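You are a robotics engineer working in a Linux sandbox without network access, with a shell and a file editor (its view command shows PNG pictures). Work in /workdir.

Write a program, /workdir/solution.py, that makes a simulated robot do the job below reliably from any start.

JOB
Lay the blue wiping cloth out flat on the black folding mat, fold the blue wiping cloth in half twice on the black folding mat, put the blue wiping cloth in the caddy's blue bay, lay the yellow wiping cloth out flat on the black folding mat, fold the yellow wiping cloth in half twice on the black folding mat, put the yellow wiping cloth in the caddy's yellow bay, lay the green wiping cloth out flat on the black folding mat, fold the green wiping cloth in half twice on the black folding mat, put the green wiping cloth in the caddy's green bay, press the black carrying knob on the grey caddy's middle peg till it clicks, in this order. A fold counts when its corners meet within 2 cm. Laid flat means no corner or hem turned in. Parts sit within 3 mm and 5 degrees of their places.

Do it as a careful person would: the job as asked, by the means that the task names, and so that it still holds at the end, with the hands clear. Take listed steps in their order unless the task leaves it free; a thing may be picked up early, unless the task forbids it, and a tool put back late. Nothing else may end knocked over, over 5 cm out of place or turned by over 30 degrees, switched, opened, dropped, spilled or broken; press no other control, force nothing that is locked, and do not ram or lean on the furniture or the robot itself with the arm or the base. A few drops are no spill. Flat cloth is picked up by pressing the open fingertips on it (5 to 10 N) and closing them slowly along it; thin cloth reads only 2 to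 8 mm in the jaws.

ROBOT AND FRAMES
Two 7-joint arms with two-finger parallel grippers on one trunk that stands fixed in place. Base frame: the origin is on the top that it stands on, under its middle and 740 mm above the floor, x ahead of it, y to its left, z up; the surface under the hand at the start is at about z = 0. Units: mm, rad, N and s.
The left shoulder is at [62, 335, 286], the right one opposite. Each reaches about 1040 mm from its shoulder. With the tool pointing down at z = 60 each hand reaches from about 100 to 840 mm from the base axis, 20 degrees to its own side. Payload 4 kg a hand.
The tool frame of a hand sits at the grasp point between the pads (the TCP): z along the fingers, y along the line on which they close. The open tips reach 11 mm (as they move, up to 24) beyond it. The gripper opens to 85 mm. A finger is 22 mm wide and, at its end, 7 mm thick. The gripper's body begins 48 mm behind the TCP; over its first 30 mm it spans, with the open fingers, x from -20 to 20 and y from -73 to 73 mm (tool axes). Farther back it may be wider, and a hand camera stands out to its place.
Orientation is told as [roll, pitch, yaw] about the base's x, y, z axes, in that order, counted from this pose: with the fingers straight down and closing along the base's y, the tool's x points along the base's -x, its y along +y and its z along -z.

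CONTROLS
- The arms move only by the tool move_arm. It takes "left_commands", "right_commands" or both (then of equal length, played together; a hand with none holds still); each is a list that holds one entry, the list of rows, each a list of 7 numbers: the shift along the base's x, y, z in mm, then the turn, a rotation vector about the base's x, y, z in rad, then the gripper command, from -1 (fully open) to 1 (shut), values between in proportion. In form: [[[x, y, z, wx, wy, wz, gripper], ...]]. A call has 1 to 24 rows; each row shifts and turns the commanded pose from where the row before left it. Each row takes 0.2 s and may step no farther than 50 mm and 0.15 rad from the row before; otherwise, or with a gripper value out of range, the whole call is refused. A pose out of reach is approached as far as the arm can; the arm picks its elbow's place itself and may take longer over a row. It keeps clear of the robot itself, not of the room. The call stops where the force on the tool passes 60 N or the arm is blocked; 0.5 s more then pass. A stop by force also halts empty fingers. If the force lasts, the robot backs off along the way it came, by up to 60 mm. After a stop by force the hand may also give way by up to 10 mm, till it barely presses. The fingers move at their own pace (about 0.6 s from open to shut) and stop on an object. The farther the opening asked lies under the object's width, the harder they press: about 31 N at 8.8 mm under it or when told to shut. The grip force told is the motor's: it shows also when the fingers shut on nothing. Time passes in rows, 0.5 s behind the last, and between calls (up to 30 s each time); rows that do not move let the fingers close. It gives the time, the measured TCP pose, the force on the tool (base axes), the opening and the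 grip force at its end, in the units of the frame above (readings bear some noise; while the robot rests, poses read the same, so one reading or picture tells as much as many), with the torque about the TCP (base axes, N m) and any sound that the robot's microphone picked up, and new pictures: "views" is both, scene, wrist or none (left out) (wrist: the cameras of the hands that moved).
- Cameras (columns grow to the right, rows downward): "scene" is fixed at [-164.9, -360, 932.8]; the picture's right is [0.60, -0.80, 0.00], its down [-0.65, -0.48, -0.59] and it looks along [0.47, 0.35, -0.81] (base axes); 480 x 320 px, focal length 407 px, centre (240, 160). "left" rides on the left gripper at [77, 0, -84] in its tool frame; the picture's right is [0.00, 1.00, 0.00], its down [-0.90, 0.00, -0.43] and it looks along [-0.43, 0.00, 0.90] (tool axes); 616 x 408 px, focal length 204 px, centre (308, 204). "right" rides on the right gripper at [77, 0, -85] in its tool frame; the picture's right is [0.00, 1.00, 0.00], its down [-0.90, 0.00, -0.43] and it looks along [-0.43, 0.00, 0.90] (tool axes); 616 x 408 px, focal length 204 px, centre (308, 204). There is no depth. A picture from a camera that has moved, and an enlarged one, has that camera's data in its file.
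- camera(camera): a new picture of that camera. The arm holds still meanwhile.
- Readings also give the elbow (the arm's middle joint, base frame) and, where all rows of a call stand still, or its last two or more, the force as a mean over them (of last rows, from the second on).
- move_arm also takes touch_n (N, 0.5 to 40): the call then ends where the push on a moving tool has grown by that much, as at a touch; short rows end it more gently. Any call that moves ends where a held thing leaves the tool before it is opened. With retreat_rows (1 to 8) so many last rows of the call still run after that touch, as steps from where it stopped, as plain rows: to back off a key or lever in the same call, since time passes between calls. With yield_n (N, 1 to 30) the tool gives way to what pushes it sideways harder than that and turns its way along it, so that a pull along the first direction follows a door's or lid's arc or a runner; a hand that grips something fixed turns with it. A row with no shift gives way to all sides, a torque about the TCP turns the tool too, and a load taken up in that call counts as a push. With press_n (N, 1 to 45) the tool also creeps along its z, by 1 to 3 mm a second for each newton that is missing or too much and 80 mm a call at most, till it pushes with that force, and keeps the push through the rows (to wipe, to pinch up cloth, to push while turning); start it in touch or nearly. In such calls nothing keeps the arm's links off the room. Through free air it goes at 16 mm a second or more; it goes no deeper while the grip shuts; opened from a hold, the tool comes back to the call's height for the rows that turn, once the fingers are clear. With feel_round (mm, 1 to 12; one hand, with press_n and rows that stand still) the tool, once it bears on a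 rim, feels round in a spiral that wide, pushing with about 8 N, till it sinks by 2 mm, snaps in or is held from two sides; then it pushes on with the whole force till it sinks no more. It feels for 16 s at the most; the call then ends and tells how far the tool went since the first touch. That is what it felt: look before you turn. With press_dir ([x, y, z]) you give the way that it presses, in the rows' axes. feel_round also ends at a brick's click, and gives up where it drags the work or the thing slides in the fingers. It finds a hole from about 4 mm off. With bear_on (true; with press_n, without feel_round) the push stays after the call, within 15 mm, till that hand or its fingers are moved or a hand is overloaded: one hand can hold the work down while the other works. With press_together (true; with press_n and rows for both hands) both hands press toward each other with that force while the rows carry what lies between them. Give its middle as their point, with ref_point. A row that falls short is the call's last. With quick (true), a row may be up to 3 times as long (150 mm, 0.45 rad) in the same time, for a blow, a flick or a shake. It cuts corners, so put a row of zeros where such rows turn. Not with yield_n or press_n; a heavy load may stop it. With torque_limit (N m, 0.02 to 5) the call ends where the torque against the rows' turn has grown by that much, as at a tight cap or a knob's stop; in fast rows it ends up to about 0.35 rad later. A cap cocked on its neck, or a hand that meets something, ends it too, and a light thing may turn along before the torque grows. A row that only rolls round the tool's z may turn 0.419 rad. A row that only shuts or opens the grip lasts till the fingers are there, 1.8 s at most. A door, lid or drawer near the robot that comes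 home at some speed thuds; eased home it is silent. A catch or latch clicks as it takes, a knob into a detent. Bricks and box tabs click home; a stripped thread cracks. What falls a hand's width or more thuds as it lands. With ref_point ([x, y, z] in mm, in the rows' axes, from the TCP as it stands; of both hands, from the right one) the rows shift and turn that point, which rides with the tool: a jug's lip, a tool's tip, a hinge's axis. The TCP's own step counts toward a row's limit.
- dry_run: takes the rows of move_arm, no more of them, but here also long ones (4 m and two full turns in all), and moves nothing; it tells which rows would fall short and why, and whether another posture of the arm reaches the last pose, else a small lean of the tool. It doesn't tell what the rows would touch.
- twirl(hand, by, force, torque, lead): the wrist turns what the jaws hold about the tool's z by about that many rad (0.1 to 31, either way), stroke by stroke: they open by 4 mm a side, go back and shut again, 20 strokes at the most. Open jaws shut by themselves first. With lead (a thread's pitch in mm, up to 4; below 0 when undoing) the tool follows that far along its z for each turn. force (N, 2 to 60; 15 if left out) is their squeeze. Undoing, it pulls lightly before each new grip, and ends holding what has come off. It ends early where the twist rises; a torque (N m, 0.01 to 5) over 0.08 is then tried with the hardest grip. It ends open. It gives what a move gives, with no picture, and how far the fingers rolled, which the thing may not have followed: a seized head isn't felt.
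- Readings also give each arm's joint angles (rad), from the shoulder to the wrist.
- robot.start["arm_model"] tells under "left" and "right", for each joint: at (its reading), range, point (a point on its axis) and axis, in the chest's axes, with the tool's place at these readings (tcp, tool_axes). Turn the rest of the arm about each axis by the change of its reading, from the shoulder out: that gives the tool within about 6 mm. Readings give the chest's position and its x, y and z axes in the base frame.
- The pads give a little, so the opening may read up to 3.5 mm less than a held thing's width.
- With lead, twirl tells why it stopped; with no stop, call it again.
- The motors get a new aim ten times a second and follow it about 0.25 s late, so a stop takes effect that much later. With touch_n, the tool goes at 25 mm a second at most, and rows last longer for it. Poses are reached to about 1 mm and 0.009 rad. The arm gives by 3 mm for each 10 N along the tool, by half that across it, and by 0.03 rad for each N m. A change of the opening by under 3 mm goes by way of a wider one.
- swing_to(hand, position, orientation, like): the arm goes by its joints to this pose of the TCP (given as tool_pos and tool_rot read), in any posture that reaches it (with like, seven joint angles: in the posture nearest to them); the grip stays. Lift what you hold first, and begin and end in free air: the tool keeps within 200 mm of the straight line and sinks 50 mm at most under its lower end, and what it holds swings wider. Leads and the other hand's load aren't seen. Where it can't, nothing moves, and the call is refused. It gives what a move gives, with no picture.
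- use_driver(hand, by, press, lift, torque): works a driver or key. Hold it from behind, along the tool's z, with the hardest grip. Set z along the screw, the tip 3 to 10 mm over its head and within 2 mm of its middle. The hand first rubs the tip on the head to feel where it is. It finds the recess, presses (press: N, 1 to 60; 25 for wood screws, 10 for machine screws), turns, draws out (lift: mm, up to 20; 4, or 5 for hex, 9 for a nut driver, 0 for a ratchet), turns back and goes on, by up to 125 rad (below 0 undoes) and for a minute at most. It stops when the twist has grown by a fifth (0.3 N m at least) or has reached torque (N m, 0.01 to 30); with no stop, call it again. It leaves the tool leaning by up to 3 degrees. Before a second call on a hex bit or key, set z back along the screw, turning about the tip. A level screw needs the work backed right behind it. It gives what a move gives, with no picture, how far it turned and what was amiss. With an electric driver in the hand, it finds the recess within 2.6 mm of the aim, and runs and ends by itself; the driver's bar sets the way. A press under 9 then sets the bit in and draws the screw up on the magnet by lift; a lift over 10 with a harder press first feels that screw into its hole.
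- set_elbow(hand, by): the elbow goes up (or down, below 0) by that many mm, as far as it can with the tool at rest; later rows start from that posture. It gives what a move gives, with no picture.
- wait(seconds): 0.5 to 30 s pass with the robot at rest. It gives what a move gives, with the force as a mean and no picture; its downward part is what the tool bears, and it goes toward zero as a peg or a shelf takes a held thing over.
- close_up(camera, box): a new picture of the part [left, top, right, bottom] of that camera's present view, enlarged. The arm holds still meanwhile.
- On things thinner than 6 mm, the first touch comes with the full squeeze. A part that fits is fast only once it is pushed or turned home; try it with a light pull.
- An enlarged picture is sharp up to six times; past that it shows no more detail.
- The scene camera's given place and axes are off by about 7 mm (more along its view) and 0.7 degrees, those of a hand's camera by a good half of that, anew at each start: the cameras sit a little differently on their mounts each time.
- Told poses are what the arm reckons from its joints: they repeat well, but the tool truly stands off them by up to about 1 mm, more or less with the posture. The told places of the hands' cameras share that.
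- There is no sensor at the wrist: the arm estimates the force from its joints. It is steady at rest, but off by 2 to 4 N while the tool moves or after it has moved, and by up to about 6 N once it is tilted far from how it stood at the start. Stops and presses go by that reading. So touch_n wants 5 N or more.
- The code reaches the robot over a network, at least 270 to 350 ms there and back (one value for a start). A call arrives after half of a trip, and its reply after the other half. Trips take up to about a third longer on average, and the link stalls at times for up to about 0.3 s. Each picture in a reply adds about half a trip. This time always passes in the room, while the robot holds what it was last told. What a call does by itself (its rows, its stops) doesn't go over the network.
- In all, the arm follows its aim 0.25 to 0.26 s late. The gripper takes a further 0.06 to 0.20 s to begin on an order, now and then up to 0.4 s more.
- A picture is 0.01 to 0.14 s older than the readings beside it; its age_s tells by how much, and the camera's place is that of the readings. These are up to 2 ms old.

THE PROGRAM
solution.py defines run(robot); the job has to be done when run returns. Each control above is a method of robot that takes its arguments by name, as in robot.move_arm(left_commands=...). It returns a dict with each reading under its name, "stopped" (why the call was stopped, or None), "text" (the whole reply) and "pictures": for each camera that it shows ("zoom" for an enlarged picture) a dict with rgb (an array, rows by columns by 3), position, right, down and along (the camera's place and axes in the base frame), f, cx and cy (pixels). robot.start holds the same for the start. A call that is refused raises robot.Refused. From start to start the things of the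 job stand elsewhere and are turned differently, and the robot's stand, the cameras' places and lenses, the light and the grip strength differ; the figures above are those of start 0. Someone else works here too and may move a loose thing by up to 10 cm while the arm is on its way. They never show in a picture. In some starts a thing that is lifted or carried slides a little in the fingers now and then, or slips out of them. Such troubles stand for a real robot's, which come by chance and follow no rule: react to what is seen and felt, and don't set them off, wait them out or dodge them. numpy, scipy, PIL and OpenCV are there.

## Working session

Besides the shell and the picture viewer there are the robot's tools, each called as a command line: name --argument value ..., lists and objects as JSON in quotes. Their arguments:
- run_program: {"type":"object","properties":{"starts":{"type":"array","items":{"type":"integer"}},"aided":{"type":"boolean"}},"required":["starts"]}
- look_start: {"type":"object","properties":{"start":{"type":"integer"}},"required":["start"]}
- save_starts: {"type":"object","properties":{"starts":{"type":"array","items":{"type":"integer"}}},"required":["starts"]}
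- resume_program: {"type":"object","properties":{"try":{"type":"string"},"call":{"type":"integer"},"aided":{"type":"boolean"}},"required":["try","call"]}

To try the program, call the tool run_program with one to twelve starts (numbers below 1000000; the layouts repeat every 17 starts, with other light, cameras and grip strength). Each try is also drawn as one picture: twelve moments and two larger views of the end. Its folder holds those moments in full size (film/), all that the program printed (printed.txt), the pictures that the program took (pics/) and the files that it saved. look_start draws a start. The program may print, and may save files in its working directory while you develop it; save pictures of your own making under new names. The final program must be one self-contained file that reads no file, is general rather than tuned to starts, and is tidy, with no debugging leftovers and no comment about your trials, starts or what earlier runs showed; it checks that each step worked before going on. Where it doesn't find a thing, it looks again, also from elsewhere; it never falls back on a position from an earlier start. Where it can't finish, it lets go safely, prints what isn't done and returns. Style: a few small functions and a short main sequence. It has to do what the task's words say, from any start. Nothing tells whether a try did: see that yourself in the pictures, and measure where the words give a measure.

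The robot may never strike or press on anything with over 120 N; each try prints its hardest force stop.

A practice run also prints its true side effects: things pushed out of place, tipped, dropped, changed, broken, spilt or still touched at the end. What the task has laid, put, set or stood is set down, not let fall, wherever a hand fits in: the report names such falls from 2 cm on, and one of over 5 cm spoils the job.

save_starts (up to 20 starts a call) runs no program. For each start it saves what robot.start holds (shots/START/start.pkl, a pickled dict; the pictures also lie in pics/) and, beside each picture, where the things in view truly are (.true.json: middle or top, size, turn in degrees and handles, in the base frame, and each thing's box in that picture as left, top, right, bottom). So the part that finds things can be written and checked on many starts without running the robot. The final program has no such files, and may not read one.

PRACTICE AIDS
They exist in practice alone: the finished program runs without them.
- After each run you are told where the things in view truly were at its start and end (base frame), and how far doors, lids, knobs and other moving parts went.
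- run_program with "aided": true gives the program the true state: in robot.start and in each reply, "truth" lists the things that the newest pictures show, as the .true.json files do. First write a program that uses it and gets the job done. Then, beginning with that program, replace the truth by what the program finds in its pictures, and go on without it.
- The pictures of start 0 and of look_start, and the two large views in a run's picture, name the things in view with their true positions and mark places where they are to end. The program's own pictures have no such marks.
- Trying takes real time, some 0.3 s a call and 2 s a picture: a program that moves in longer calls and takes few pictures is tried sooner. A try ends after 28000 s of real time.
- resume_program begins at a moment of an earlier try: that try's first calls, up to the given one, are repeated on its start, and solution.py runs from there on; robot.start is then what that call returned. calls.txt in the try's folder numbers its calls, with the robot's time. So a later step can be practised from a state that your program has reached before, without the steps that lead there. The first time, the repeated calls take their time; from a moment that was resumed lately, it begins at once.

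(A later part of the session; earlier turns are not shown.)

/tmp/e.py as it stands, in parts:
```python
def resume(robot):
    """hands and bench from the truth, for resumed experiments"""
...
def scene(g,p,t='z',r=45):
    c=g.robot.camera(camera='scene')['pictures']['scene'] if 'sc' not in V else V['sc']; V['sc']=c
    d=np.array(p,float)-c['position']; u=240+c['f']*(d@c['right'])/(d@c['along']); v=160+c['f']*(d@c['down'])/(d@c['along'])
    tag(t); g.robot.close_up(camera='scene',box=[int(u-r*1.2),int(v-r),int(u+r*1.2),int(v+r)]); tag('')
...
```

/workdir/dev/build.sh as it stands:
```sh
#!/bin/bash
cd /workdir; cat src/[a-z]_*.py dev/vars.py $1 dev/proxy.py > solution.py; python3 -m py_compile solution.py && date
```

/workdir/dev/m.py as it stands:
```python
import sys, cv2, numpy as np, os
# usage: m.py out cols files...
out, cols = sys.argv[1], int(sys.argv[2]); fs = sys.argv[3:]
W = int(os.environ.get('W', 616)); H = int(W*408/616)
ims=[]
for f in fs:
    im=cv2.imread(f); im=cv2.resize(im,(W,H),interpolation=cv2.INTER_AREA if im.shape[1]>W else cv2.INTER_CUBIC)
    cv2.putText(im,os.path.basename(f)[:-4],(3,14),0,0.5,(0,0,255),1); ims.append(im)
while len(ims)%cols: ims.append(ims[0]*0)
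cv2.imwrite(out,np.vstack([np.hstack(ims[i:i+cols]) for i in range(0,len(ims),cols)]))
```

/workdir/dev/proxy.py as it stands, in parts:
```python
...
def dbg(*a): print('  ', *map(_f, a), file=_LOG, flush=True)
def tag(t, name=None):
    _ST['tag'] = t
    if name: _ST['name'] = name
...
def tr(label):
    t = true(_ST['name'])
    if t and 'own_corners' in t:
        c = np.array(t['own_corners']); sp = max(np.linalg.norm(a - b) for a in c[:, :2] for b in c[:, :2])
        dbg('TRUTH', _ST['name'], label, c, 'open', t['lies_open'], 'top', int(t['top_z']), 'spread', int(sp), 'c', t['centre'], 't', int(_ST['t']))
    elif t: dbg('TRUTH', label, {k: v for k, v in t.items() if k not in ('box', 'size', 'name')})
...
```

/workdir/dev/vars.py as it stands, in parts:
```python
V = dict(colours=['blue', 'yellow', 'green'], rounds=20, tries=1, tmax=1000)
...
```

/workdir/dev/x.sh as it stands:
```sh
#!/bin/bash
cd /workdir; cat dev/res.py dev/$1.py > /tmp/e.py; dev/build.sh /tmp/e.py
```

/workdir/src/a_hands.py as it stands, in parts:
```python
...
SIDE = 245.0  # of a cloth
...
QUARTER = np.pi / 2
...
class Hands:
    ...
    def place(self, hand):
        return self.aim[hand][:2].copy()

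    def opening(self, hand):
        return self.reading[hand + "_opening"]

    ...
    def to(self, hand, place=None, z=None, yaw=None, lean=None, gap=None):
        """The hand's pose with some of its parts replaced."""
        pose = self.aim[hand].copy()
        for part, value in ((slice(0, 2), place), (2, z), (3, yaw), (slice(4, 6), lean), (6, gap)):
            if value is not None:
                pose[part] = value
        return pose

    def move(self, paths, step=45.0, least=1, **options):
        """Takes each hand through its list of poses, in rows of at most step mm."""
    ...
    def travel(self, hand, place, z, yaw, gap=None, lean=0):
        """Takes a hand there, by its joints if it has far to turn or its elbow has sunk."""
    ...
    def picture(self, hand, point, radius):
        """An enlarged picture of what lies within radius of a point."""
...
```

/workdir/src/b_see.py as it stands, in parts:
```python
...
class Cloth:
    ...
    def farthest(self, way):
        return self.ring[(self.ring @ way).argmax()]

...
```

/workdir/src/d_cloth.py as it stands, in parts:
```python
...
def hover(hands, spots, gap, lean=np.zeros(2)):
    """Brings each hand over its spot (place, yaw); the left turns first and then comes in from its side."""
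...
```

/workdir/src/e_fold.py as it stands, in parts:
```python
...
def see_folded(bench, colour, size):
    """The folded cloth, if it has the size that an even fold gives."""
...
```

run_program --starts '[17,18,19,21,22,23,24,25,27,28,31,33]' --aided true

```text
start 17: the program ran to its end; ended at 847 s after 323 calls; force stops 0; side effects: none; picture: runs/056_start17/film.png
truly, at the start (base frame, mm): blue wiping cloth middle [311.0, -80.0, 17.0], its own corners [[380.0, 11.0, 3.0], [357.0, -106.0, 3.0], [292.0, -200.0, 23.0], [257.0, -51.0, 3.0]], 40% lying open; black folding mat top [360.0, -95.0, 2.0], turned -90.0 degrees; caddy's blue bay top [278.0, 165.0, 4.0], turned -90.0 degrees; yellow wiping cloth middle [267.0, -376.0, 16.0], its own corners [[228.0, -382.0, 1.0], [260.0, -469.0, 2.0], [338.0, -311.0, 1.0], [189.0, -277.0, 3.0]], 41% lying open; caddy's yellow bay top [278.0, 330.0, 4.0], turned -90.0 degrees; green wiping cloth middle [505.0, -386.0, 14.0], its own corners [[393.0, -314.0, 1.0], [535.0, -343.0, 1.0], [596.0, -387.0, 1.0], [523.0, -507.0, 7.0]], 40% lying open; caddy's green bay top [443.0, 165.0, 4.0], turned -90.0 degrees; black carrying knob middle [511.0, 359.0, 29.0], turned -4.0 degrees; hairnet box middle [670.0, -460.0, 35.0], turned -87.0 degrees; hand paste tin middle [670.0, -260.0, 30.0], turned -90.0 degrees; grey caddy middle [360.0, 248.0, 27.0], turned -90.0 degrees; glove box middle [670.0, 140.0, 30.0], turned -93.0 degrees; swab box middle [670.0, -70.0, 23.0], turned -91.0 degrees
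truly, at the end (base frame, mm): blue wiping cloth middle [287.0, 156.0, 14.0], its own corners [[269.0, 98.0, 5.0], [249.0, 93.0, 5.0], [241.0, 91.0, 6.0], [242.0, 101.0, 15.0]], 23% lying open; black folding mat top [360.0, -95.0, 2.0], turned -90.0 degrees; caddy's blue bay top [278.0, 165.0, 4.0], turned -90.0 degrees; yellow wiping cloth middle [284.0, 340.0, 22.0], its own corners [[253.0, 308.0, 5.0], [252.0, 291.0, 5.0], [267.0, 266.0, 5.0], [269.0, 270.0, 5.0]], 16% lying open; caddy's yellow bay top [277.0, 330.0, 4.0], turned -90.0 degrees; green wiping cloth middle [445.0, 161.0, 15.0], its own corners [[395.0, 95.0, 9.0], [381.0, 124.0, 5.0], [411.0, 101.0, 5.0], [404.0, 96.0, 6.0]], 23% lying open; caddy's green bay top [443.0, 165.0, 4.0], turned -90.0 degrees; black carrying knob middle [360.0, 248.0, 63.0], turned -4.0 degrees; hairnet box middle [670.0, -460.0, 35.0], turned -87.0 degrees; grey caddy middle [360.0, 248.0, 27.0], turned -90.0 degrees; hand paste tin middle [670.0, -260.0, 30.0], turned -90.0 degrees; glove box middle [670.0, 140.0, 30.0], turned -93.0 degrees

start 18: the program ran to its end; ended at 758 s after 277 calls; force stops 0; side effects: none; picture: runs/056_start18/film.png
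truly, at the start (base frame, mm): blue wiping cloth middle [320.0, -89.0, 16.0], its own corners [[371.0, 7.0, 3.0], [373.0, -112.0, 3.0], [341.0, -197.0, 3.0], [272.0, -44.0, 3.0]], 39% lying open; black folding mat top [360.0, -95.0, 2.0], turned -90.0 degrees; caddy's blue bay top [278.0, 166.0, 4.0], turned -90.0 degrees; yellow wiping cloth middle [267.0, -334.0, 15.0], its own corners [[207.0, -348.0, 19.0], [225.0, -423.0, 1.0], [404.0, -294.0, 3.0], [228.0, -214.0, 5.0]], 47% lying open; caddy's yellow bay top [278.0, 331.0, 4.0], turned -90.0 degrees; green wiping cloth middle [525.0, -372.0, 15.0], its own corners [[413.0, -299.0, 1.0], [555.0, -318.0, 1.0], [620.0, -348.0, 1.0], [540.0, -496.0, 4.0]], 41% lying open; caddy's green bay top [443.0, 166.0, 4.0], turned -90.0 degrees; black carrying knob middle [480.0, 316.0, 29.0], turned -41.0 degrees; glove box middle [670.0, 140.0, 30.0], turned -93.0 degrees; swab box middle [670.0, -70.0, 23.0], turned -91.0 degrees; grey caddy middle [360.0, 248.0, 27.0], turned -90.0 degrees; hand paste tin middle [670.0, -260.0, 30.0], turned -90.0 degrees
truly, at the end (base frame, mm): blue wiping cloth middle [280.0, 160.0, 12.0], its own corners [[217.0, 123.0, 5.0], [240.0, 92.0, 5.0], [229.0, 94.0, 5.0], [222.0, 105.0, 6.0]], 24% lying open; black folding mat top [360.0, -95.0, 2.0], turned -90.0 degrees; caddy's blue bay top [278.0, 165.0, 4.0], turned -90.0 degrees; yellow wiping cloth middle [287.0, 319.0, 14.0], its own corners [[235.0, 276.0, 12.0], [235.0, 266.0, 14.0], [251.0, 250.0, 29.0], [253.0, 251.0, 5.0]], 24% lying open; caddy's yellow bay top [277.0, 330.0, 4.0], turned -90.0 degrees; green wiping cloth middle [446.0, 161.0, 8.0], its own corners [[394.0, 104.0, 5.0], [402.0, 92.0, 5.0], [410.0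, 85.0, 5.0], [397.0, 98.0, 9.0]], 26% lying open; caddy's green bay top [443.0, 165.0, 4.0], turned -90.0 degrees; black carrying knob middle [360.0, 247.0, 63.0], turned -41.0 degrees; hairnet box middle [670.0, -460.0, 35.0], turned -87.0 degrees; grey caddy middle [360.0, 247.0, 27.0], turned -90.0 degrees; hand paste tin middle [670.0, -260.0, 30.0], turned -90.0 degrees; glove box middle [670.0, 140.0, 30.0], turned -93.0 degrees

start 19: the program ran to its end; ended at 911 s after 360 calls; force stops 0; side effects: none; picture: runs/056_start19/film.png
truly, at the start (base frame, mm): blue wiping cloth middle [280.0, -46.0, 16.0], its own corners [[321.0, 49.0, 3.0], [348.0, -71.0, 3.0], [271.0, -175.0, 3.0], [228.0, -1.0, 3.0]], 44% lying open; black folding mat top [310.0, -95.0, 2.0], turned -90.0 degrees; caddy's blue bay top [228.0, 165.0, 4.0], turned -90.0 degrees; yellow wiping cloth middle [206.0, -341.0, 14.0], its own corners [[164.0, -367.0, 1.0], [208.0, -448.0, 1.0], [286.0, -234.0, 3.0], [117.0, -258.0, 1.0]], 42% lying open; caddy's yellow bay top [228.0, 330.0, 4.0], turned -90.0 degrees; green wiping cloth middle [438.0, -369.0, 21.0], its own corners [[358.0, -324.0, 1.0], [479.0, -340.0, 1.0], [525.0, -390.0, 1.0], [451.0, -471.0, 9.0]], 28% lying open; caddy's green bay top [393.0, 165.0, 4.0], turned -90.0 degrees; black carrying knob middle [403.0, 284.0, 29.0], turned 61.0 degrees; hairnet box middle [620.0, -460.0, 35.0], turned -87.0 degrees; hand paste tin middle [620.0, -260.0, 30.0], turned -90.0 degrees; glove box middle [620.0, 140.0, 30.0], turned -93.0 degrees; swab box middle [620.0, -70.0, 23.0], turned -91.0 degrees; grey caddy middle [310.0, 248.0, 27.0], turned -90.0 degrees
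truly, at the end (base frame, mm): blue wiping cloth middle [236.0, 168.0, 25.0], its own corners [[224.0, 87.0, 5.0], [188.0, 139.0, 5.0], [232.0, 116.0, 8.0], [225.0, 91.0, 5.0]], 19% lying open; black folding mat top [310.0, -95.0, 2.0], turned -90.0 degrees; yellow wiping cloth middle [239.0, 327.0, 9.0], its own corners [[191.0, 263.0, 6.0], [202.0, 250.0, 5.0], [192.0, 261.0, 5.0], [187.0, 275.0, 5.0]], 27% lying open; caddy's yellow bay top [228.0, 330.0, 4.0], turned -90.0 degrees; green wiping cloth middle [352.0, -75.0, 5.0], its own corners [[239.0, 54.0, 4.0], [460.0, 26.0, 3.0], [462.0, -195.0, 5.0], [236.0, -187.0, 12.0]], 92% lying open; caddy's green bay top [393.0, 165.0, 4.0], turned -90.0 degrees; black carrying knob middle [403.0, 284.0, 29.0], turned 61.0 degrees; grey caddy middle [310.0, 248.0, 27.0], turned -90.0 degrees; glove box middle [620.0, 140.0, 30.0], turned -93.0 degrees; swab box middle [620.0, -70.0, 23.0], turned -91.0 degrees

start 21: the program ran to its end; ended at 854 s after 324 calls; force stops 0; side effects: none; picture: runs/056_start21/film.png
truly, at the start (base frame, mm): blue wiping cloth middle [321.0, -76.0, 17.0], its own corners [[392.0, 8.0, 3.0], [364.0, -102.0, 3.0], [343.0, -204.0, 13.0], [273.0, -27.0, 3.0]], 40% lying open; black folding mat top [360.0, -95.0, 2.0], turned -90.0 degrees; yellow wiping cloth middle [217.0, -337.0, 19.0], its own corners [[188.0, -364.0, 1.0], [214.0, -433.0, 18.0], [307.0, -278.0, 1.0], [160.0, -270.0, 3.0]], 32% lying open; green wiping cloth middle [513.0, -357.0, 15.0], its own corners [[385.0, -339.0, 1.0], [531.0, -296.0, 1.0], [593.0, -326.0, 1.0], [586.0, -456.0, 8.0]], 40% lying open; caddy's green bay top [443.0, 165.0, 4.0], turned -90.0 degrees; black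 carrying knob middle [472.0, 371.0, 29.0], turned -171.0 degrees; hairnet box middle [670.0, -460.0, 35.0], turned -87.0 degrees; glove box middle [670.0, 140.0, 30.0], turned -93.0 degrees; hand paste tin middle [670.0, -260.0, 30.0], turned -90.0 degrees; swab box middle [670.0, -70.0, 23.0], turned -91.0 degrees; grey caddy middle [360.0, 248.0, 27.0], turned -90.0 degrees
truly, at the end (base frame, mm): blue wiping cloth middle [296.0, 151.0, 9.0], its own corners [[265.0, 85.0, 27.0], [269.0, 85.0, 29.0], [272.0, 96.0, 33.0], [256.0, 85.0, 17.0]], 26% lying open; black folding mat top [360.0, -95.0, 2.0], turned -90.0 degrees; caddy's blue bay top [278.0, 165.0, 4.0], turned -90.0 degrees; yellow wiping cloth middle [287.0, 329.0, 11.0], its own corners [[246.0, 267.0, 5.0], [249.0, 303.0, 5.0], [241.0, 275.0, 7.0], [249.0, 262.0, 12.0]], 25% lying open; caddy's yellow bay top [278.0, 330.0, 4.0], turned -90.0 degrees; green wiping cloth middle [457.0, 159.0, 8.0], its own corners [[425.0, 85.0, 19.0], [425.0, 85.0, 21.0], [410.0, 95.0, 16.0], [406.0, 101.0, 5.0]], 27% lying open; caddy's green bay top [443.0, 165.0, 4.0], turned -90.0 degrees; black carrying knob middle [360.0, 248.0, 63.0], turned -170.0 degrees; hairnet box middle [670.0, -460.0, 35.0], turned -87.0 degrees; grey caddy middle [360.0, 248.0, 27.0], turned -90.0 degrees; hand paste tin middle [670.0, -260.0, 30.0], turned -90.0 degrees; glove box middle [670.0, 140.0, 30.0], turned -93.0 degrees

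start 22: the program ran to its end; ended at 905 s after 373 calls; force stops 0; side effects: none; picture: runs/056_start22/film.png
truly, at the start (base frame, mm): blue wiping cloth middle [339.0, -49.0, 17.0], its own corners [[345.0, 41.0, 3.0], [382.0, -77.0, 3.0], [373.0, -162.0, 11.0], [297.0, -19.0, 4.0]], 42% lying open; black folding mat top [360.0, -95.0, 2.0], turned -90.0 degrees; caddy's blue bay top [278.0, 166.0, 4.0], turned -90.0 degrees; yellow wiping cloth middle [246.0, -372.0, 23.0], its own corners [[181.0, -368.0, 5.0], [192.0, -438.0, 6.0], [364.0, -379.0, 1.0], [238.0, -269.0, 1.0]], 33% lying open; caddy's yellow bay top [278.0, 331.0, 4.0], turned -90.0 degrees; green wiping cloth middle [506.0, -396.0, 17.0], its own corners [[432.0, -331.0, 23.0], [527.0, -343.0, 1.0], [599.0, -369.0, 1.0], [562.0, -504.0, 7.0]], 36% lying open; caddy's green bay top [443.0, 166.0, 4.0], turned -90.0 degrees; black carrying knob middle [405.0, 313.0, 29.0], turned -152.0 degrees; grey caddy middle [360.0, 248.0, 27.0], turned -90.0 degrees; glove box middle [670.0, 140.0, 30.0], turned -93.0 degrees; swab box middle [670.0, -70.0, 23.0], turned -91.0 degrees; hand paste tin middle [670.0, -260.0, 30.0], turned -90.0 degrees
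truly, at the end (base frame, mm): blue wiping cloth middle [320.0, 96.0, 28.0], its own corners [[358.0, -36.0, 6.0], [302.0, 127.0, 7.0], [284.0, 117.0, 24.0], [300.0, 121.0, 5.0]], 24% lying open; black folding mat top [360.0, -95.0, 2.0], turned -90.0 degrees; caddy's blue bay top [277.0, 166.0, 4.0], turned -90.0 degrees; yellow wiping cloth middle [365.0, -97.0, 7.0], its own corners [[258.0, 26.0, 3.0], [239.0, -183.0, 3.0], [447.0, -216.0, 3.0], [484.0, 7.0, 16.0]], 88% lying open; caddy's yellow bay top [277.0, 331.0, 4.0], turned -90.0 degrees; green wiping cloth middle [506.0, -396.0, 17.0], its own corners [[432.0, -331.0, 23.0], [527.0, -343.0, 1.0], [599.0, -369.0, 1.0], [562.0, -504.0, 7.0]], 36% lying open; caddy's green bay top [442.0, 166.0, 4.0], turned -90.0 degrees; black carrying knob middle [405.0, 313.0, 29.0], turned -152.0 degrees; grey caddy middle [360.0, 248.0, 27.0], turned -90.0 degrees; glove box middle [670.0, 140.0, 30.0], turned -93.0 degrees; swab box middle [670.0, -70.0, 23.0], turned -91.0 degrees

start 23: the program ran to its end; ended at 946 s after 324 calls; force stops 0; side effects: none; picture: runs/056_start23/film.png
truly, at the start (base frame, mm): blue wiping cloth middle [374.0, -57.0, 20.0], its own corners [[415.0, 31.0, 3.0], [406.0, -72.0, 3.0], [375.0, -175.0, 3.0], [318.0, -11.0, 22.0]], 32% lying open; black folding mat top [360.0, -95.0, 2.0], turned -90.0 degrees; caddy's blue bay top [278.0, 165.0, 4.0], turned -90.0 degrees; yellow wiping cloth middle [275.0, -389.0, 15.0], its own corners [[225.0, -398.0, 25.0], [237.0, -458.0, 1.0], [407.0, -368.0, 4.0], [226.0, -275.0, 5.0]], 43% lying open; caddy's yellow bay top [278.0, 330.0, 4.0], turned -90.0 degrees; green wiping cloth middle [492.0, -421.0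, 14.0], its own corners [[391.0, -338.0, 1.0], [535.0, -395.0, 1.0], [592.0, -435.0, 1.0], [520.0, -530.0, 7.0]], 40% lying open; caddy's green bay top [443.0, 165.0, 4.0], turned -90.0 degrees; black carrying knob middle [474.0, 357.0, 29.0], turned -14.0 degrees; grey caddy middle [360.0, 248.0, 27.0], turned -90.0 degrees; glove box middle [670.0, 140.0, 30.0], turned -93.0 degrees; swab box middle [670.0, -70.0, 23.0], turned -91.0 degrees; hand paste tin middle [670.0, -260.0, 30.0], turned -90.0 degrees; hairnet box middle [670.0, -460.0, 35.0], turned -87.0 degrees
truly, at the end (base frame, mm): blue wiping cloth middle [278.0, 162.0, 13.0], its own corners [[226.0, 94.0, 5.0], [217.0, 109.0, 7.0], [216.0, 137.0, 20.0], [239.0, 92.0, 5.0]], 25% lying open; black folding mat top [360.0, -95.0, 2.0], turned -90.0 degrees; caddy's blue bay top [278.0, 165.0, 4.0], turned -90.0 degrees; yellow wiping cloth middle [350.0, -109.0, 10.0], its own corners [[239.0, 12.0, 15.0], [256.0, -194.0, 16.0], [454.0, -238.0, 20.0], [472.0, 0.0, 4.0]], 87% lying open; caddy's yellow bay top [278.0, 330.0, 4.0], turned -90.0 degrees; green wiping cloth middle [323.0, -187.0, 9.0], its own corners [[455.0, -245.0, 20.0], [265.0, -206.0, 9.0], [321.0, -127.0, 3.0], [327.0, -226.0, 3.0]], 34% lying open; caddy's green bay top [443.0, 165.0, 4.0], turned -90.0 degrees; black carrying knob middle [474.0, 357.0, 29.0], turned -14.0 degrees; grey caddy middle [360.0, 248.0, 27.0], turned -90.0 degrees; glove box middle [670.0, 140.0, 30.0], turned -93.0 degrees; swab box middle [670.0, -70.0, 23.0], turned -91.0 degrees

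start 24: the program ran to its end; ended at 908 s after 324 calls; force stops 0; side effects: none; picture: runs/056_start24/film.png
truly, at the start (base frame, mm): blue wiping cloth middle [342.0, -68.0, 16.0], its own corners [[394.0, 14.0, 3.0], [400.0, -107.0, 4.0], [337.0, -195.0, 3.0], [310.0, -10.0, 3.0]], 41% lying open; black folding mat top [360.0, -95.0, 2.0], turned -90.0 degrees; caddy's blue bay top [278.0, 165.0, 4.0], turned -90.0 degrees; yellow wiping cloth middle [242.0, -366.0, 15.0], its own corners [[189.0, -378.0, 14.0], [237.0, -451.0, 1.0], [284.0, -270.0, 1.0], [160.0, -277.0, 1.0]], 39% lying open; caddy's yellow bay top [278.0, 330.0, 4.0], turned -90.0 degrees; green wiping cloth middle [507.0, -389.0, 16.0], its own corners [[385.0, -335.0, 3.0], [544.0, -330.0, 1.0], [587.0, -367.0, 1.0], [547.0, -503.0, 7.0]], 39% lying open; caddy's green bay top [443.0, 165.0, 4.0], turned -90.0 degrees; black carrying knob middle [475.0, 313.0, 29.0], turned -21.0 degrees; grey caddy middle [360.0, 248.0, 27.0], turned -90.0 degrees; hairnet box middle [670.0, -460.0, 35.0], turned -87.0 degrees; hand paste tin middle [670.0, -260.0, 30.0], turned -90.0 degrees; glove box middle [670.0, 140.0, 30.0], turned -93.0 degrees
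truly, at the end (base frame, mm): blue wiping cloth middle [273.0, 168.0, 31.0], its own corners [[290.0, 222.0, 6.0], [275.0, 225.0, 4.0], [224.0, 124.0, 5.0], [305.0, 91.0, 8.0]], 23% lying open; black folding mat top [360.0, -95.0, 2.0], turned -90.0 degrees; caddy's blue bay top [278.0, 165.0, 4.0], turned -90.0 degrees; yellow wiping cloth middle [351.0, -95.0, 10.0], its own corners [[324.0, -222.0, 3.0], [442.0, -202.0, 3.0], [403.0, 23.0, 5.0], [225.0, -21.0, 4.0]], 69% lying open; caddy's yellow bay top [278.0, 330.0, 4.0], turned -90.0 degrees; green wiping cloth middle [507.0, -389.0, 16.0], its own corners [[385.0, -335.0, 3.0], [544.0, -330.0, 1.0], [587.0, -367.0, 1.0], [547.0, -503.0, 7.0]], 39% lying open; caddy's green bay top [443.0, 165.0, 4.0], turned -90.0 degrees; black carrying knob middle [475.0, 313.0, 29.0], turned -21.0 degrees; grey caddy middle [360.0, 248.0, 27.0], turned -90.0 degrees; glove box middle [670.0, 140.0, 30.0], turned -93.0 degrees; swab box middle [670.0, -70.0, 23.0], turned -91.0 degrees

start 25: the program ran to its end; ended at 755 s after 284 calls; force stops 0; side effects: none; picture: runs/056_start25/film.png
truly, at the start (base frame, mm): blue wiping cloth middle [361.0, -55.0, 16.0], its own corners [[411.0, 36.0, 3.0], [421.0, -78.0, 3.0], [356.0, -182.0, 3.0], [312.0, -21.0, 3.0]], 44% lying open; black folding mat top [360.0, -95.0, 2.0], turned -90.0 degrees; caddy's blue bay top [278.0, 165.0, 4.0], turned -90.0 degrees; yellow wiping cloth middle [262.0, -342.0, 20.0], its own corners [[208.0, -341.0, 13.0], [224.0, -433.0, 9.0], [354.0, -282.0, 1.0], [231.0, -246.0, 1.0]], 35% lying open; caddy's yellow bay top [278.0, 330.0, 4.0], turned -90.0 degrees; green wiping cloth middle [489.0, -428.0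, 15.0], its own corners [[395.0, -331.0, 2.0], [531.0, -386.0, 1.0], [581.0, -450.0, 1.0], [477.0, -552.0, 5.0]], 41% lying open; caddy's green bay top [443.0, 165.0, 4.0], turned -90.0 degrees; black carrying knob middle [510.0, 385.0, 29.0], turned -56.0 degrees; hairnet box middle [670.0, -460.0, 35.0], turned -87.0 degrees; glove box middle [670.0, 140.0, 30.0], turned -93.0 degrees; grey caddy middle [360.0, 248.0, 27.0], turned -90.0 degrees; hand paste tin middle [670.0, -260.0, 30.0], turned -90.0 degrees; swab box middle [670.0, -70.0, 23.0], turned -91.0 degrees
truly, at the end (base frame, mm): blue wiping cloth middle [288.0, 168.0, 12.0], its own corners [[238.0, 100.0, 5.0], [241.0, 98.0, 5.0], [241.0, 99.0, 6.0], [247.0, 148.0, 4.0]], 26% lying open; black folding mat top [360.0, -95.0, 2.0], turned -90.0 degrees; caddy's blue bay top [278.0, 165.0, 4.0], turned -90.0 degrees; yellow wiping cloth middle [260.0, 334.0, 26.0], its own corners [[250.0, 309.0, 17.0], [223.0, 295.0, 5.0], [242.0, 256.0, 5.0], [245.0, 278.0, 5.0]], 18% lying open; caddy's yellow bay top [278.0, 330.0, 4.0], turned -90.0 degrees; green wiping cloth middle [453.0, 176.0, 9.0], its own corners [[404.0, 110.0, 5.0], [401.0, 111.0, 9.0], [403.0, 111.0, 11.0], [415.0, 151.0, 5.0]], 26% lying open; caddy's green bay top [443.0, 165.0, 4.0], turned -90.0 degrees; black carrying knob middle [360.0, 248.0, 63.0], turned -55.0 degrees; hairnet box middle [670.0, -460.0, 35.0], turned -87.0 degrees; grey caddy middle [360.0, 248.0, 27.0], turned -90.0 degrees; hand paste tin middle [670.0, -260.0, 30.0], turned -90.0 degrees; glove box middle [670.0, 140.0, 30.0], turned -93.0 degrees

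start 27: the program ran to its end; ended at 867 s after 321 calls; force stops 0; side effects: none; picture: runs/056_start27/film.png
truly, at the start (base frame, mm): blue wiping cloth middle [326.0, -63.0, 16.0], its own corners [[389.0, 8.0, 3.0], [378.0, -103.0, 3.0], [307.0, -188.0, 3.0], [291.0, -23.0, 5.0]], 41% lying open; black folding mat top [360.0, -95.0, 2.0], turned -90.0 degrees; caddy's blue bay top [278.0, 165.0, 4.0], turned -90.0 degrees; yellow wiping cloth middle [253.0, -357.0, 15.0], its own corners [[184.0, -376.0, 25.0], [223.0, -452.0, 1.0], [373.0, -290.0, 2.0], [204.0, -260.0, 1.0]], 42% lying open; caddy's yellow bay top [278.0, 330.0, 4.0], turned -90.0 degrees; green wiping cloth middle [505.0, -365.0, 17.0], its own corners [[393.0, -302.0, 1.0], [545.0, -318.0, 1.0], [592.0, -353.0, 1.0], [546.0, -483.0, 1.0]], 39% lying open; caddy's green bay top [443.0, 165.0, 4.0], turned -90.0 degrees; black carrying knob middle [480.0, 354.0, 29.0], turned 91.0 degrees; glove box middle [670.0, 140.0, 30.0], turned -93.0 degrees; hand paste tin middle [670.0, -260.0, 30.0], turned -90.0 degrees; swab box middle [670.0, -70.0, 23.0], turned -91.0 degrees; hairnet box middle [670.0, -460.0, 35.0], turned -87.0 degrees; grey caddy middle [360.0, 248.0, 27.0], turned -90.0 degrees
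truly, at the end (base frame, mm): blue wiping cloth middle [274.0, 170.0, 27.0], its own corners [[254.0, 101.0, 5.0], [238.0, 133.0, 5.0], [259.0, 119.0, 7.0], [268.0, 120.0, 5.0]], 17% lying open; black folding mat top [360.0, -95.0, 2.0], turned -90.0 degrees; caddy's blue bay top [277.0, 165.0, 4.0], turned -90.0 degrees; yellow wiping cloth middle [274.0, 348.0, 13.0], its own corners [[223.0, 314.0, 5.0], [212.0, 293.0, 9.0], [215.0, 284.0, 8.0], [239.0, 315.0, 5.0]], 24% lying open; caddy's yellow bay top [277.0, 330.0, 4.0], turned -90.0 degrees; green wiping cloth middle [450.0, 163.0, 9.0], its own corners [[406.0, 91.0, 7.0], [408.0, 98.0, 8.0], [384.0, 121.0, 5.0], [402.0, 93.0, 5.0]], 28% lying open; caddy's green bay top [442.0, 164.0, 4.0], turned -90.0 degrees; black carrying knob middle [360.0, 247.0, 63.0], turned 90.0 degrees; hairnet box middle [670.0, -460.0, 35.0], turned -87.0 degrees; grey caddy middle [360.0, 247.0, 27.0], turned -90.0 degrees; hand paste tin middle [670.0, -260.0, 30.0], turned -90.0 degrees; glove box middle [670.0, 140.0, 30.0], turned -93.0 degrees

start 28: the program ran to its end; ended at 853 s after 328 calls; force stops 0; side effects: none; picture: runs/056_start28/film.png
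truly, at the start (base frame, mm): blue wiping cloth middle [344.0, -61.0, 17.0], its own corners [[392.0, 33.0, 3.0], [395.0, -99.0, 4.0], [367.0, -183.0, 7.0], [296.0, -14.0, 3.0]], 40% lying open; black folding mat top [360.0, -95.0, 2.0], turned -90.0 degrees; caddy's blue bay top [278.0, 165.0, 4.0], turned -90.0 degrees; yellow wiping cloth middle [272.0, -370.0, 14.0], its own corners [[187.0, -371.0, 1.0], [208.0, -444.0, 1.0], [371.0, -325.0, 1.0], [228.0, -249.0, 5.0]], 46% lying open; caddy's yellow bay top [278.0, 330.0, 4.0], turned -90.0 degrees; green wiping cloth middle [501.0, -436.0, 15.0], its own corners [[388.0, -363.0, 1.0], [531.0, -388.0, 1.0], [592.0, -434.0, 1.0], [510.0, -556.0, 7.0]], 39% lying open; caddy's green bay top [443.0, 165.0, 4.0], turned -90.0 degrees; black carrying knob middle [423.0, 280.0, 29.0], turned -14.0 degrees; glove box middle [670.0, 140.0, 30.0], turned -93.0 degrees; grey caddy middle [360.0, 248.0, 27.0], turned -90.0 degrees; swab box middle [670.0, -70.0, 23.0], turned -91.0 degrees; hand paste tin middle [670.0, -260.0, 30.0], turned -90.0 degrees; hairnet box middle [670.0, -460.0, 35.0], turned -87.0 degrees
truly, at the end (base frame, mm): blue wiping cloth middle [292.0, 147.0, 10.0], its own corners [[249.0, 85.0, 21.0], [244.0, 88.0, 19.0], [238.0, 93.0, 5.0], [245.0, 85.0, 12.0]], 25% lying open; black folding mat top [360.0, -95.0, 2.0], turned -90.0 degrees; caddy's blue bay top [278.0, 165.0, 4.0], turned -90.0 degrees; yellow wiping cloth middle [279.0, 329.0, 15.0], its own corners [[228.0, 269.0, 5.0], [244.0, 280.0, 6.0], [220.0, 276.0, 10.0], [220.0, 272.0, 7.0]], 24% lying open; caddy's yellow bay top [278.0, 330.0, 4.0], turned -90.0 degrees; green wiping cloth middle [443.0, 161.0, 23.0],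 its own corners [[402.0, 105.0, 13.0], [402.0, 134.0, 5.0], [410.0, 123.0, 5.0], [412.0, 111.0, 14.0]], 16% lying open; caddy's green bay top [443.0, 165.0, 4.0], turned -90.0 degrees; black carrying knob middle [360.0, 248.0, 63.0], turned -13.0 degrees; hairnet box middle [670.0, -460.0, 35.0], turned -87.0 degrees; grey caddy middle [360.0, 248.0, 27.0], turned -90.0 degrees; hand paste tin middle [670.0, -260.0, 30.0], turned -90.0 degrees; glove box middle [670.0, 140.0, 30.0], turned -93.0 degrees

start 31: the program ran to its end; ended at 766 s after 279 calls; force stops 0; side effects: none; picture: runs/056_start31/film.png
truly, at the start (base frame, mm): blue wiping cloth middle [319.0, -78.0, 17.0], its own corners [[386.0, 1.0, 3.0], [354.0, -95.0, 3.0], [305.0, -214.0, 31.0], [276.0, -33.0, 3.0]], 40% lying open; black folding mat top [310.0, -95.0, 2.0], turned -90.0 degrees; caddy's blue bay top [228.0, 165.0, 4.0], turned -90.0 degrees; yellow wiping cloth middle [195.0, -398.0, 15.0], its own corners [[142.0, -400.0, 20.0], [166.0, -466.0, 1.0], [321.0, -356.0, 1.0], [161.0, -288.0, 2.0]], 39% lying open; caddy's yellow bay top [228.0, 330.0, 4.0], turned -90.0 degrees; green wiping cloth middle [449.0, -397.0, 16.0], its own corners [[330.0, -329.0, 1.0], [484.0, -328.0, 1.0], [545.0, -393.0, 1.0], [457.0, -519.0, 7.0]], 41% lying open; caddy's green bay top [393.0, 165.0, 4.0], turned -90.0 degrees; black carrying knob middle [490.0, 304.0, 26.0], turned -108.0 degrees; swab box middle [620.0, -70.0, 23.0], turned -91.0 degrees; glove box middle [620.0, 140.0, 30.0], turned -93.0 degrees; hairnet box middle [620.0, -460.0, 35.0], turned -87.0 degrees; hand paste tin middle [620.0, -260.0, 30.0], turned -90.0 degrees; grey caddy middle [310.0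, 248.0, 27.0], turned -90.0 degrees
truly, at the end (base frame, mm): blue wiping cloth middle [235.0, 161.0, 11.0], its own corners [[210.0, 86.0, 5.0], [198.0, 93.0, 9.0], [168.0, 116.0, 5.0], [181.0, 102.0, 5.0]], 28% lying open; black folding mat top [310.0, -95.0, 2.0], turned -90.0 degrees; caddy's blue bay top [228.0, 166.0, 4.0], turned -90.0 degrees; yellow wiping cloth middle [256.0, 334.0, 18.0], its own corners [[209.0, 323.0, 12.0], [211.0, 332.0, 9.0], [199.0, 280.0, 5.0], [203.0, 298.0, 9.0]], 19% lying open; caddy's yellow bay top [228.0, 331.0, 4.0], turned -90.0 degrees; green wiping cloth middle [409.0, 156.0, 9.0], its own corners [[378.0, 86.0, 14.0], [365.0, 86.0, 15.0], [357.0, 92.0, 11.0], [361.0, 94.0, 5.0]], 26% lying open; caddy's green bay top [393.0, 166.0, 4.0], turned -90.0 degrees; black carrying knob middle [310.0, 248.0, 63.0], turned -108.0 degrees; hairnet box middle [620.0, -460.0, 35.0], turned -87.0 degrees; hand paste tin middle [620.0, -260.0, 30.0], turned -90.0 degrees; grey caddy middle [310.0, 248.0, 27.0], turned -90.0 degrees; swab box middle [620.0, -70.0, 23.0], turned -91.0 degrees; glove box middle [620.0, 140.0, 30.0], turned -93.0 degrees

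start 33: the program ran to its end; ended at 904 s after 315 calls; force stops 0; side effects: none; picture: runs/056_start33/film.png
truly, at the start (base frame, mm): blue wiping cloth middle [382.0, -69.0, 17.0], its own corners [[461.0, -6.0, 3.0], [442.0, -111.0, 3.0], [359.0, -199.0, 3.0], [341.0, -18.0, 3.0]], 43% lying open; black folding mat top [360.0, -95.0, 2.0], turned -90.0 degrees; caddy's blue bay top [278.0, 165.0, 4.0], turned -90.0 degrees; yellow wiping cloth middle [256.0, -346.0, 16.0], its own corners [[209.0, -352.0, 18.0], [220.0, -447.0, 1.0], [360.0, -290.0, 1.0], [189.0, -246.0, 3.0]], 41% lying open; caddy's yellow bay top [278.0, 330.0, 4.0], turned -90.0 degrees; green wiping cloth middle [494.0, -443.0, 16.0], its own corners [[365.0, -417.0, 2.0], [513.0, -388.0, 1.0], [582.0, -390.0, 1.0], [530.0, -519.0, 1.0]], 38% lying open; caddy's green bay top [443.0, 165.0, 4.0], turned -90.0 degrees; black carrying knob middle [377.0, 332.0, 29.0], turned 37.0 degrees; grey caddy middle [360.0, 248.0, 27.0], turned -90.0 degrees; glove box middle [670.0, 140.0, 30.0], turned -93.0 degrees; swab box middle [670.0, -70.0, 23.0], turned -91.0 degrees; hand paste tin middle [670.0, -260.0, 30.0], turned -90.0 degrees; hairnet box middle [670.0, -460.0, 35.0], turned -87.0 degrees
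truly, at the end (base frame, mm): blue wiping cloth middle [284.0, 158.0, 11.0], its own corners [[242.0, 88.0, 13.0], [229.0, 103.0, 13.0], [217.0, 117.0, 16.0], [245.0, 89.0, 5.0]], 26% lying open; black folding mat top [360.0, -95.0, 2.0], turned -90.0 degrees; caddy's blue bay top [278.0, 165.0, 4.0], turned -90.0 degrees; yellow wiping cloth middle [289.0, 350.0, 17.0], its own corners [[243.0, 316.0, 18.0], [274.0, 325.0, 5.0], [226.0, 294.0, 5.0], [240.0, 309.0, 5.0]], 23% lying open; caddy's yellow bay top [278.0, 330.0, 4.0], turned -90.0 degrees; green wiping cloth middle [365.0, -85.0, 3.0], its own corners [[482.0, 42.0, 3.0], [491.0, -201.0, 3.0], [248.0, -210.0, 9.0], [240.0, 30.0, 10.0]], 100% lying open; caddy's green bay top [443.0, 165.0, 4.0], turned -90.0 degrees; black carrying knob middle [377.0, 332.0, 29.0], turned 37.0 degrees; grey caddy middle [360.0, 248.0, 27.0], turned -90.0 degrees; glove box middle [670.0, 140.0, 30.0], turned -93.0 degrees; swab box middle [670.0, -70.0, 23.0], turned -91.0 degrees
```

```bash
cd /workdir && cat > dev/t10.py <<'E'
import glob,re,sys,numpy as np
def rel(l):
    c=np.array(eval(l.split()[3])); m=np.median(c,0); m[2]=0; return str((c-m).round().astype(int).tolist()).replace(' ','').replace('],[',' ').strip('[]')
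for d in sorted(glob.glob(f'runs/{sys.argv[1]}*')):
    k=0; out=''
    for l in open(d+'/log.txt'):
        if l[0]=='#': n=int(l.split()[0][1:])
        if 'ACT fold' in l: k=1; out=d[-2:]+f' #{n} i'+l.split()[2]; f=0
        if not k: continue
        w=l.split()
        if 'FOLDED' in l:
            f+=1
            if f==2: out+=f' {w[1]} {w[2]} a{w[3]}'
        if 'TRUTH' in l and ' folded ' in l:
            c=np.array(eval(w[3])); D=np.sort(np.linalg.norm(c[:,None,:2]-c[None,:,:2],axis=2),1)
            out+=f' {w[1][0]} f1={D[:,1].max():.0f}' if f==1 else f' #{n} f2={w[9]}'+(f'({rel(l)})' if int(w[9])>19 else '')
        if 'ACT stow' in l: out+=' | '+','.join(w[2:5:2]); f=3
        if f==3 and 'PINCHED' in l: out+=' o'+w[1][:3]
        if f==3 and 'TRUTH' in l and ' up ' in l: out+=f' up={w[9]} z{min(c[2] for c in eval(w[3]))}'
        if 'TRUTH' in l and ' bay ' in l: print(out,'bay',w[9],w[5]); k=0
        if 'FAILED' in l: print(out,l.strip()[:50]); k=0
E
python3 dev/t10.py 056; W=265 python3 dev/m.py v/a.png 6 runs/056*/*_bay.jpg
```

```text
17 #133 i1 b f1=11 [141,133] 0.89 a-0.02 #157 f2=21(9,2,3 7,-4,4 -10,-2,8 -7,12,18) | 7,1.15 o3.2 up=34 z23 bay 28 0.23
17 #203 i4 y f1=7 [119,142] 0.85 a0.06 #228 f2=49(-9,30,3 -12,12,3 9,-14,3 17,-12,3) FAILED a fold of the yellow cloth is uneven
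17 #271 i7 g f1=8 [125,136] 0.92 a-0.20 #296 f2=20(-3,-6,6 -9,12,8 9,2,3 3,-2,4) | 7,1.15 o2.8 up=27 z26 bay 37 0.23
18 #80 i1 b f1=10 [136,133] 0.90 a-0.04 #105 f2=34(6,24,3 14,-9,3 -6,-4,3 -10,4,3) | 12,1.15 o3.1 up=35 z27 bay 39 0.24
18 #151 i4 y f1=11 [125,130] 0.86 a-0.14 #176 f2=50(8,35,4 -16,-4,3 2,-15,3 -2,4,3) | 7,0.80 o2.1 up=52 z14 bay 30 0.24
18 #225 i1 g f1=7 [137,140] 0.88 a0.00 #250 f2=24(-2,8,3 2,-8,3 4,-12,3 -12,8,6) | 12,1.15 o2.3 up=26 z22 bay 24 0.26
19 #132 i4 b f1=7 [140,168] 0.74 a0.18 #157 f2=87(4,-33,3 -63,24,3 2,2,3 -2,-2,3) FAILED a fold of the blue cloth is uneven
19 #206 i7 y f1=10 [129,133] 0.94 a0.00 #230 f2=18 | 12,0.80 o2.4 up=18 z26 bay 29 0.27
21 #104 i1 b f1=8 [127,132] 0.89 a0.13 #129 f2=17 | 7,0.80 o3.6 up=32 z16 bay 19 0.25
21 #198 i1 y f1=8 [141,136] 0.90 a0.07 #223 f2=23(6,-7,3 10,12,3 -14,6,6 -6,-6,12) | 12,0.80 o2.7 up=22 z34 bay 42 0.25
21 #272 i1 g f1=7 [143,138] 0.88 a0.08 #297 f2=33(11,-10,3 -3,-5,4 -18,6,4 3,5,3) | 12,0.80 o3.1 up=28 z18 bay 24 0.27
23 #56 i1 b f1=8 [128,134] 0.92 a-0.03 #80 f2=32(2,-18,3 -2,-12,7 -6,12,4 10,12,3) | 12,1.15 o2.4 up=26 z21 bay 50 0.25
25 #86 i4 b f1=7 [133,129] 0.95 a-0.05 #111 f2=28(1,-2,3 -1,-2,3 -9,2,5 12,20,3) | 12,0.80 o4.0 up=18 z28 bay 50 0.26
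25 #161 i7 y f1=6 [133,151] 0.86 a0.23 #186 f2=62(8,26,3 -37,3,3 1,-36,3 -1,-3,3) FAILED a fold of the yellow cloth is uneven
25 #232 i7 g f1=9 [133,128] 0.93 a0.01 #257 f2=36(4,0,3 -4,0,3 -6,0,4 16,28,3) | 12,1.15 o3.2 up=31 z34 bay 42 0.26
27 #98 i1 b f1=9 [134,150] 0.83 a0.16 #123 f2=46(6,-26,4 -24,10,17 -6,-5,3 8,5,3) FAILED a fold of the blue cloth is uneven
27 #183 i4 y f1=6 [131,134] 0.93 a-0.01 #208 f2=47(14,9,3 -17,-9,3 -14,-21,3 23,9,3) | 12,1.15 o2.9 up=36 z37 bay 38 0.24
27 #269 i7 g f1=11 [137,131] 0.89 a0.00 #294 f2=28(-6,-14,10 -8,-5,10 6,5,10 10,10,3) | 7,0.80 o3.1 up=35 z30 bay 37 0.28
28 #80 i7 b f1=6 [136,135] 0.93 a0.00 #105 f2=16 | 12,0.80 o2.0 up=32 z14 bay 12 0.25
28 #170 i1 y f1=4 [130,132] 0.90 a0.04 #195 f2=33(6,20,3 20,7,12 -6,-7,6 -6,-12,3) | 12,1.15 o2.8 up=32 z37 bay 25 0.24
28 #280 i7 g f1=8 [127,145] 0.89 a-0.19 #304 f2=37(0,-16,10 -17,10,3 0,4,3 18,-4,7) FAILED a fold of the green cloth is uneven
31 #68 i1 b f1=4 [141,133] 0.89 a-0.13 #93 f2=22(-8,-2,3 -8,6,10 8,2,3 10,-6,3) | 7,0.80 o2.8 up=65 z34 bay 52 0.28
31 #141 i4 y f1=7 [138,136] 0.89 a0.11 #166 f2=32(0,8,11 -12,20,8 0,-10,7 4,-8,6) | 7,1.15 o3.1 up=26 z38 bay 53 0.19
31 #226 i4 g f1=9 [129,136] 0.92 a0.00 #251 f2=38(4,-4,3 -2,-5,8 -16,4,7 2,33,3) | 7,0.80 o2.4 up=22 z26 bay 22 0.26
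33 #65 i4 b f1=6 [129,132] 0.94 a-0.05 #90 f2=34(2,-14,3 -8,-8,11 -2,20,7 12,8,3) | 12,0.80 o2.9 up=29 z17 bay 39 0.26
33 #218 i4 y f1=13 [128,132] 0.91 a-0.19 #243 f2=42(30,-4,19 4,16,7 -12,-10,3 -4,4,3) | 7,1.15 o2.5 up=48 z51 bay 57 0.23
```

View /workdir/v/a.png

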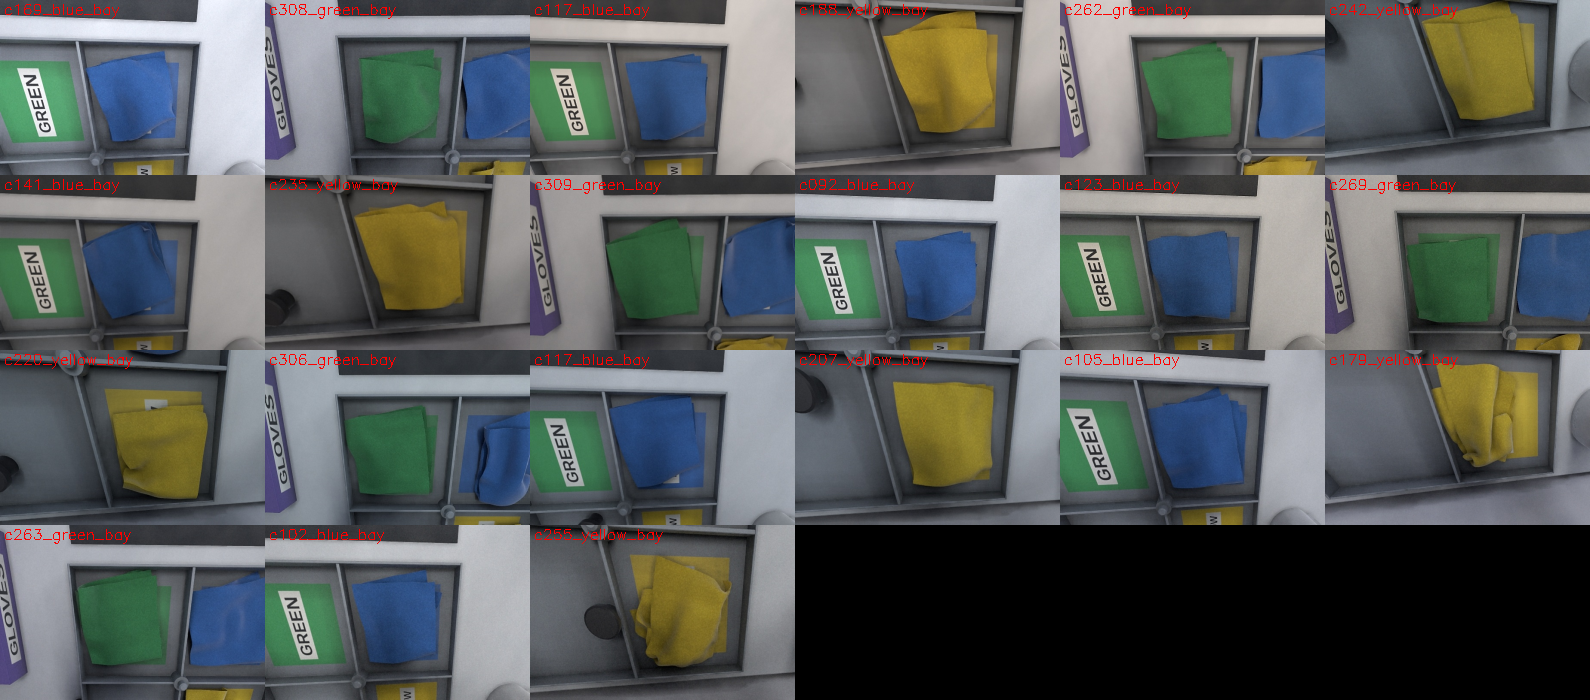

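```bash
cd /workdir
cat > dev/e57.py <<'E'
V['cal']=dict(right=[4,-3.1,2.3],left=[-8.4,1.1,.6])
def run(robot):
    g,b=resume(robot)
    st=see_folded(b,'blue',(SIDE+4,SIDE/2)); al,sd=st.box.axes
    A=st.farthest(al+sd); C=st.farthest(al-sd); dbg(A,C)
    p=A-14*al-8*sd
    hover(g,{'left':(p,st.box.angle)},40)
    g.move({'left':[g.to('left',z=35),g.to('left',z=5),g.to('left',z=5,gap=0)]},least=4); dbg(g.opening('left'))
    g.travel('right',C-110*sd+10*al,30,-QUARTER,85,lean=0.5*Y)
    for dx,dy,z in ((0,-30,60),(0,-45,80),(-15,-70,105),(-30,-90,125),(-60,-120,120),(-90,-130,100)):
        g.move({'left':[g.to('left',p+dx*al+dy*sd,z,lean=np.array([-dx/150,-0.3]))]},step=15); tr(f'{dx},{dy},{z}'); dbg(g.place('left'),g.opening('left'))
        tag('z'); g.picture('right',np.r_[C-30*al+30*sd,50],75); scene(g,np.r_[C,40],r=28)
E
dev/x.sh e57
```

```text
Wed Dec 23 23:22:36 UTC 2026
```

resume_program --try "050_start1" --call 78 --aided true

```text
start 1: the program ran to its end; ended at 272 s after 28 calls; force stops 0; side effects: wc blue is still touched; picture: runs/057_start1/film.png
truly, at the start (base frame, mm): blue wiping cloth middle [320.0, -89.0, 16.0], its own corners [[371.0, 7.0, 3.0], [373.0, -112.0, 3.0], [341.0, -197.0, 3.0], [272.0, -44.0, 3.0]], 39% lying open; black folding mat top [360.0, -95.0, 2.0], turned -90.0 degrees; caddy's blue bay top [278.0, 165.0, 4.0], turned -90.0 degrees; yellow wiping cloth middle [267.0, -334.0, 15.0], its own corners [[207.0, -348.0, 19.0], [225.0, -423.0, 1.0], [404.0, -295.0, 3.0], [227.0, -215.0, 5.0]], 47% lying open; caddy's yellow bay top [278.0, 330.0, 4.0], turned -90.0 degrees; green wiping cloth middle [524.0, -372.0, 15.0], its own corners [[413.0, -299.0, 1.0], [554.0, -318.0, 1.0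], [620.0, -348.0, 1.0], [540.0, -496.0, 4.0]], 41% lying open; caddy's green bay top [443.0, 165.0, 4.0], turned -90.0 degrees; black carrying knob middle [480.0, 316.0, 29.0], turned -41.0 degrees; hand paste tin middle [670.0, -260.0, 30.0], turned -90.0 degrees; glove box middle [670.0, 140.0, 30.0], turned -93.0 degrees; grey caddy middle [360.0, 248.0, 27.0], turned -90.0 degrees; swab box middle [670.0, -70.0, 23.0], turned -91.0 degrees; hairnet box middle [670.0, -460.0, 35.0], turned -87.0 degrees
truly, at the end (base frame, mm): blue wiping cloth middle [364.0, -119.0, 24.0], its own corners [[257.0, -126.0, 3.0], [460.0, -141.0, 19.0], [458.0, -210.0, 23.0], [257.0, -129.0, 3.0]], 32% lying open; black folding mat top [360.0, -95.0, 2.0], turned -90.0 degrees; caddy's blue bay top [278.0, 165.0, 4.0], turned -90.0 degrees; yellow wiping cloth middle [267.0, -334.0, 15.0], its own corners [[207.0, -348.0, 18.0], [225.0, -423.0, 1.0], [404.0, -295.0, 3.0], [227.0, -215.0, 5.0]], 47% lying open; caddy's yellow bay top [278.0, 330.0, 4.0], turned -90.0 degrees; green wiping cloth middle [524.0, -372.0, 15.0], its own corners [[413.0, -299.0, 1.0], [554.0, -318.0, 1.0], [620.0, -348.0, 1.0], [540.0, -496.0, 4.0]], 41% lying open; caddy's green bay top [443.0, 165.0, 4.0], turned -90.0 degrees; black carrying knob middle [480.0, 316.0, 29.0], turned -41.0 degrees; hand paste tin middle [670.0, -260.0, 30.0], turned -90.0 degrees; swab box middle [670.0, -70.0, 23.0], turned -91.0 degrees; hairnet box middle [670.0, -460.0, 35.0], turned -87.0 degrees; grey caddy middle [360.0, 248.0, 27.0], turned -90.0 degrees; glove box middle [670.0, 140.0, 30.0], turned -93.0 degrees
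```

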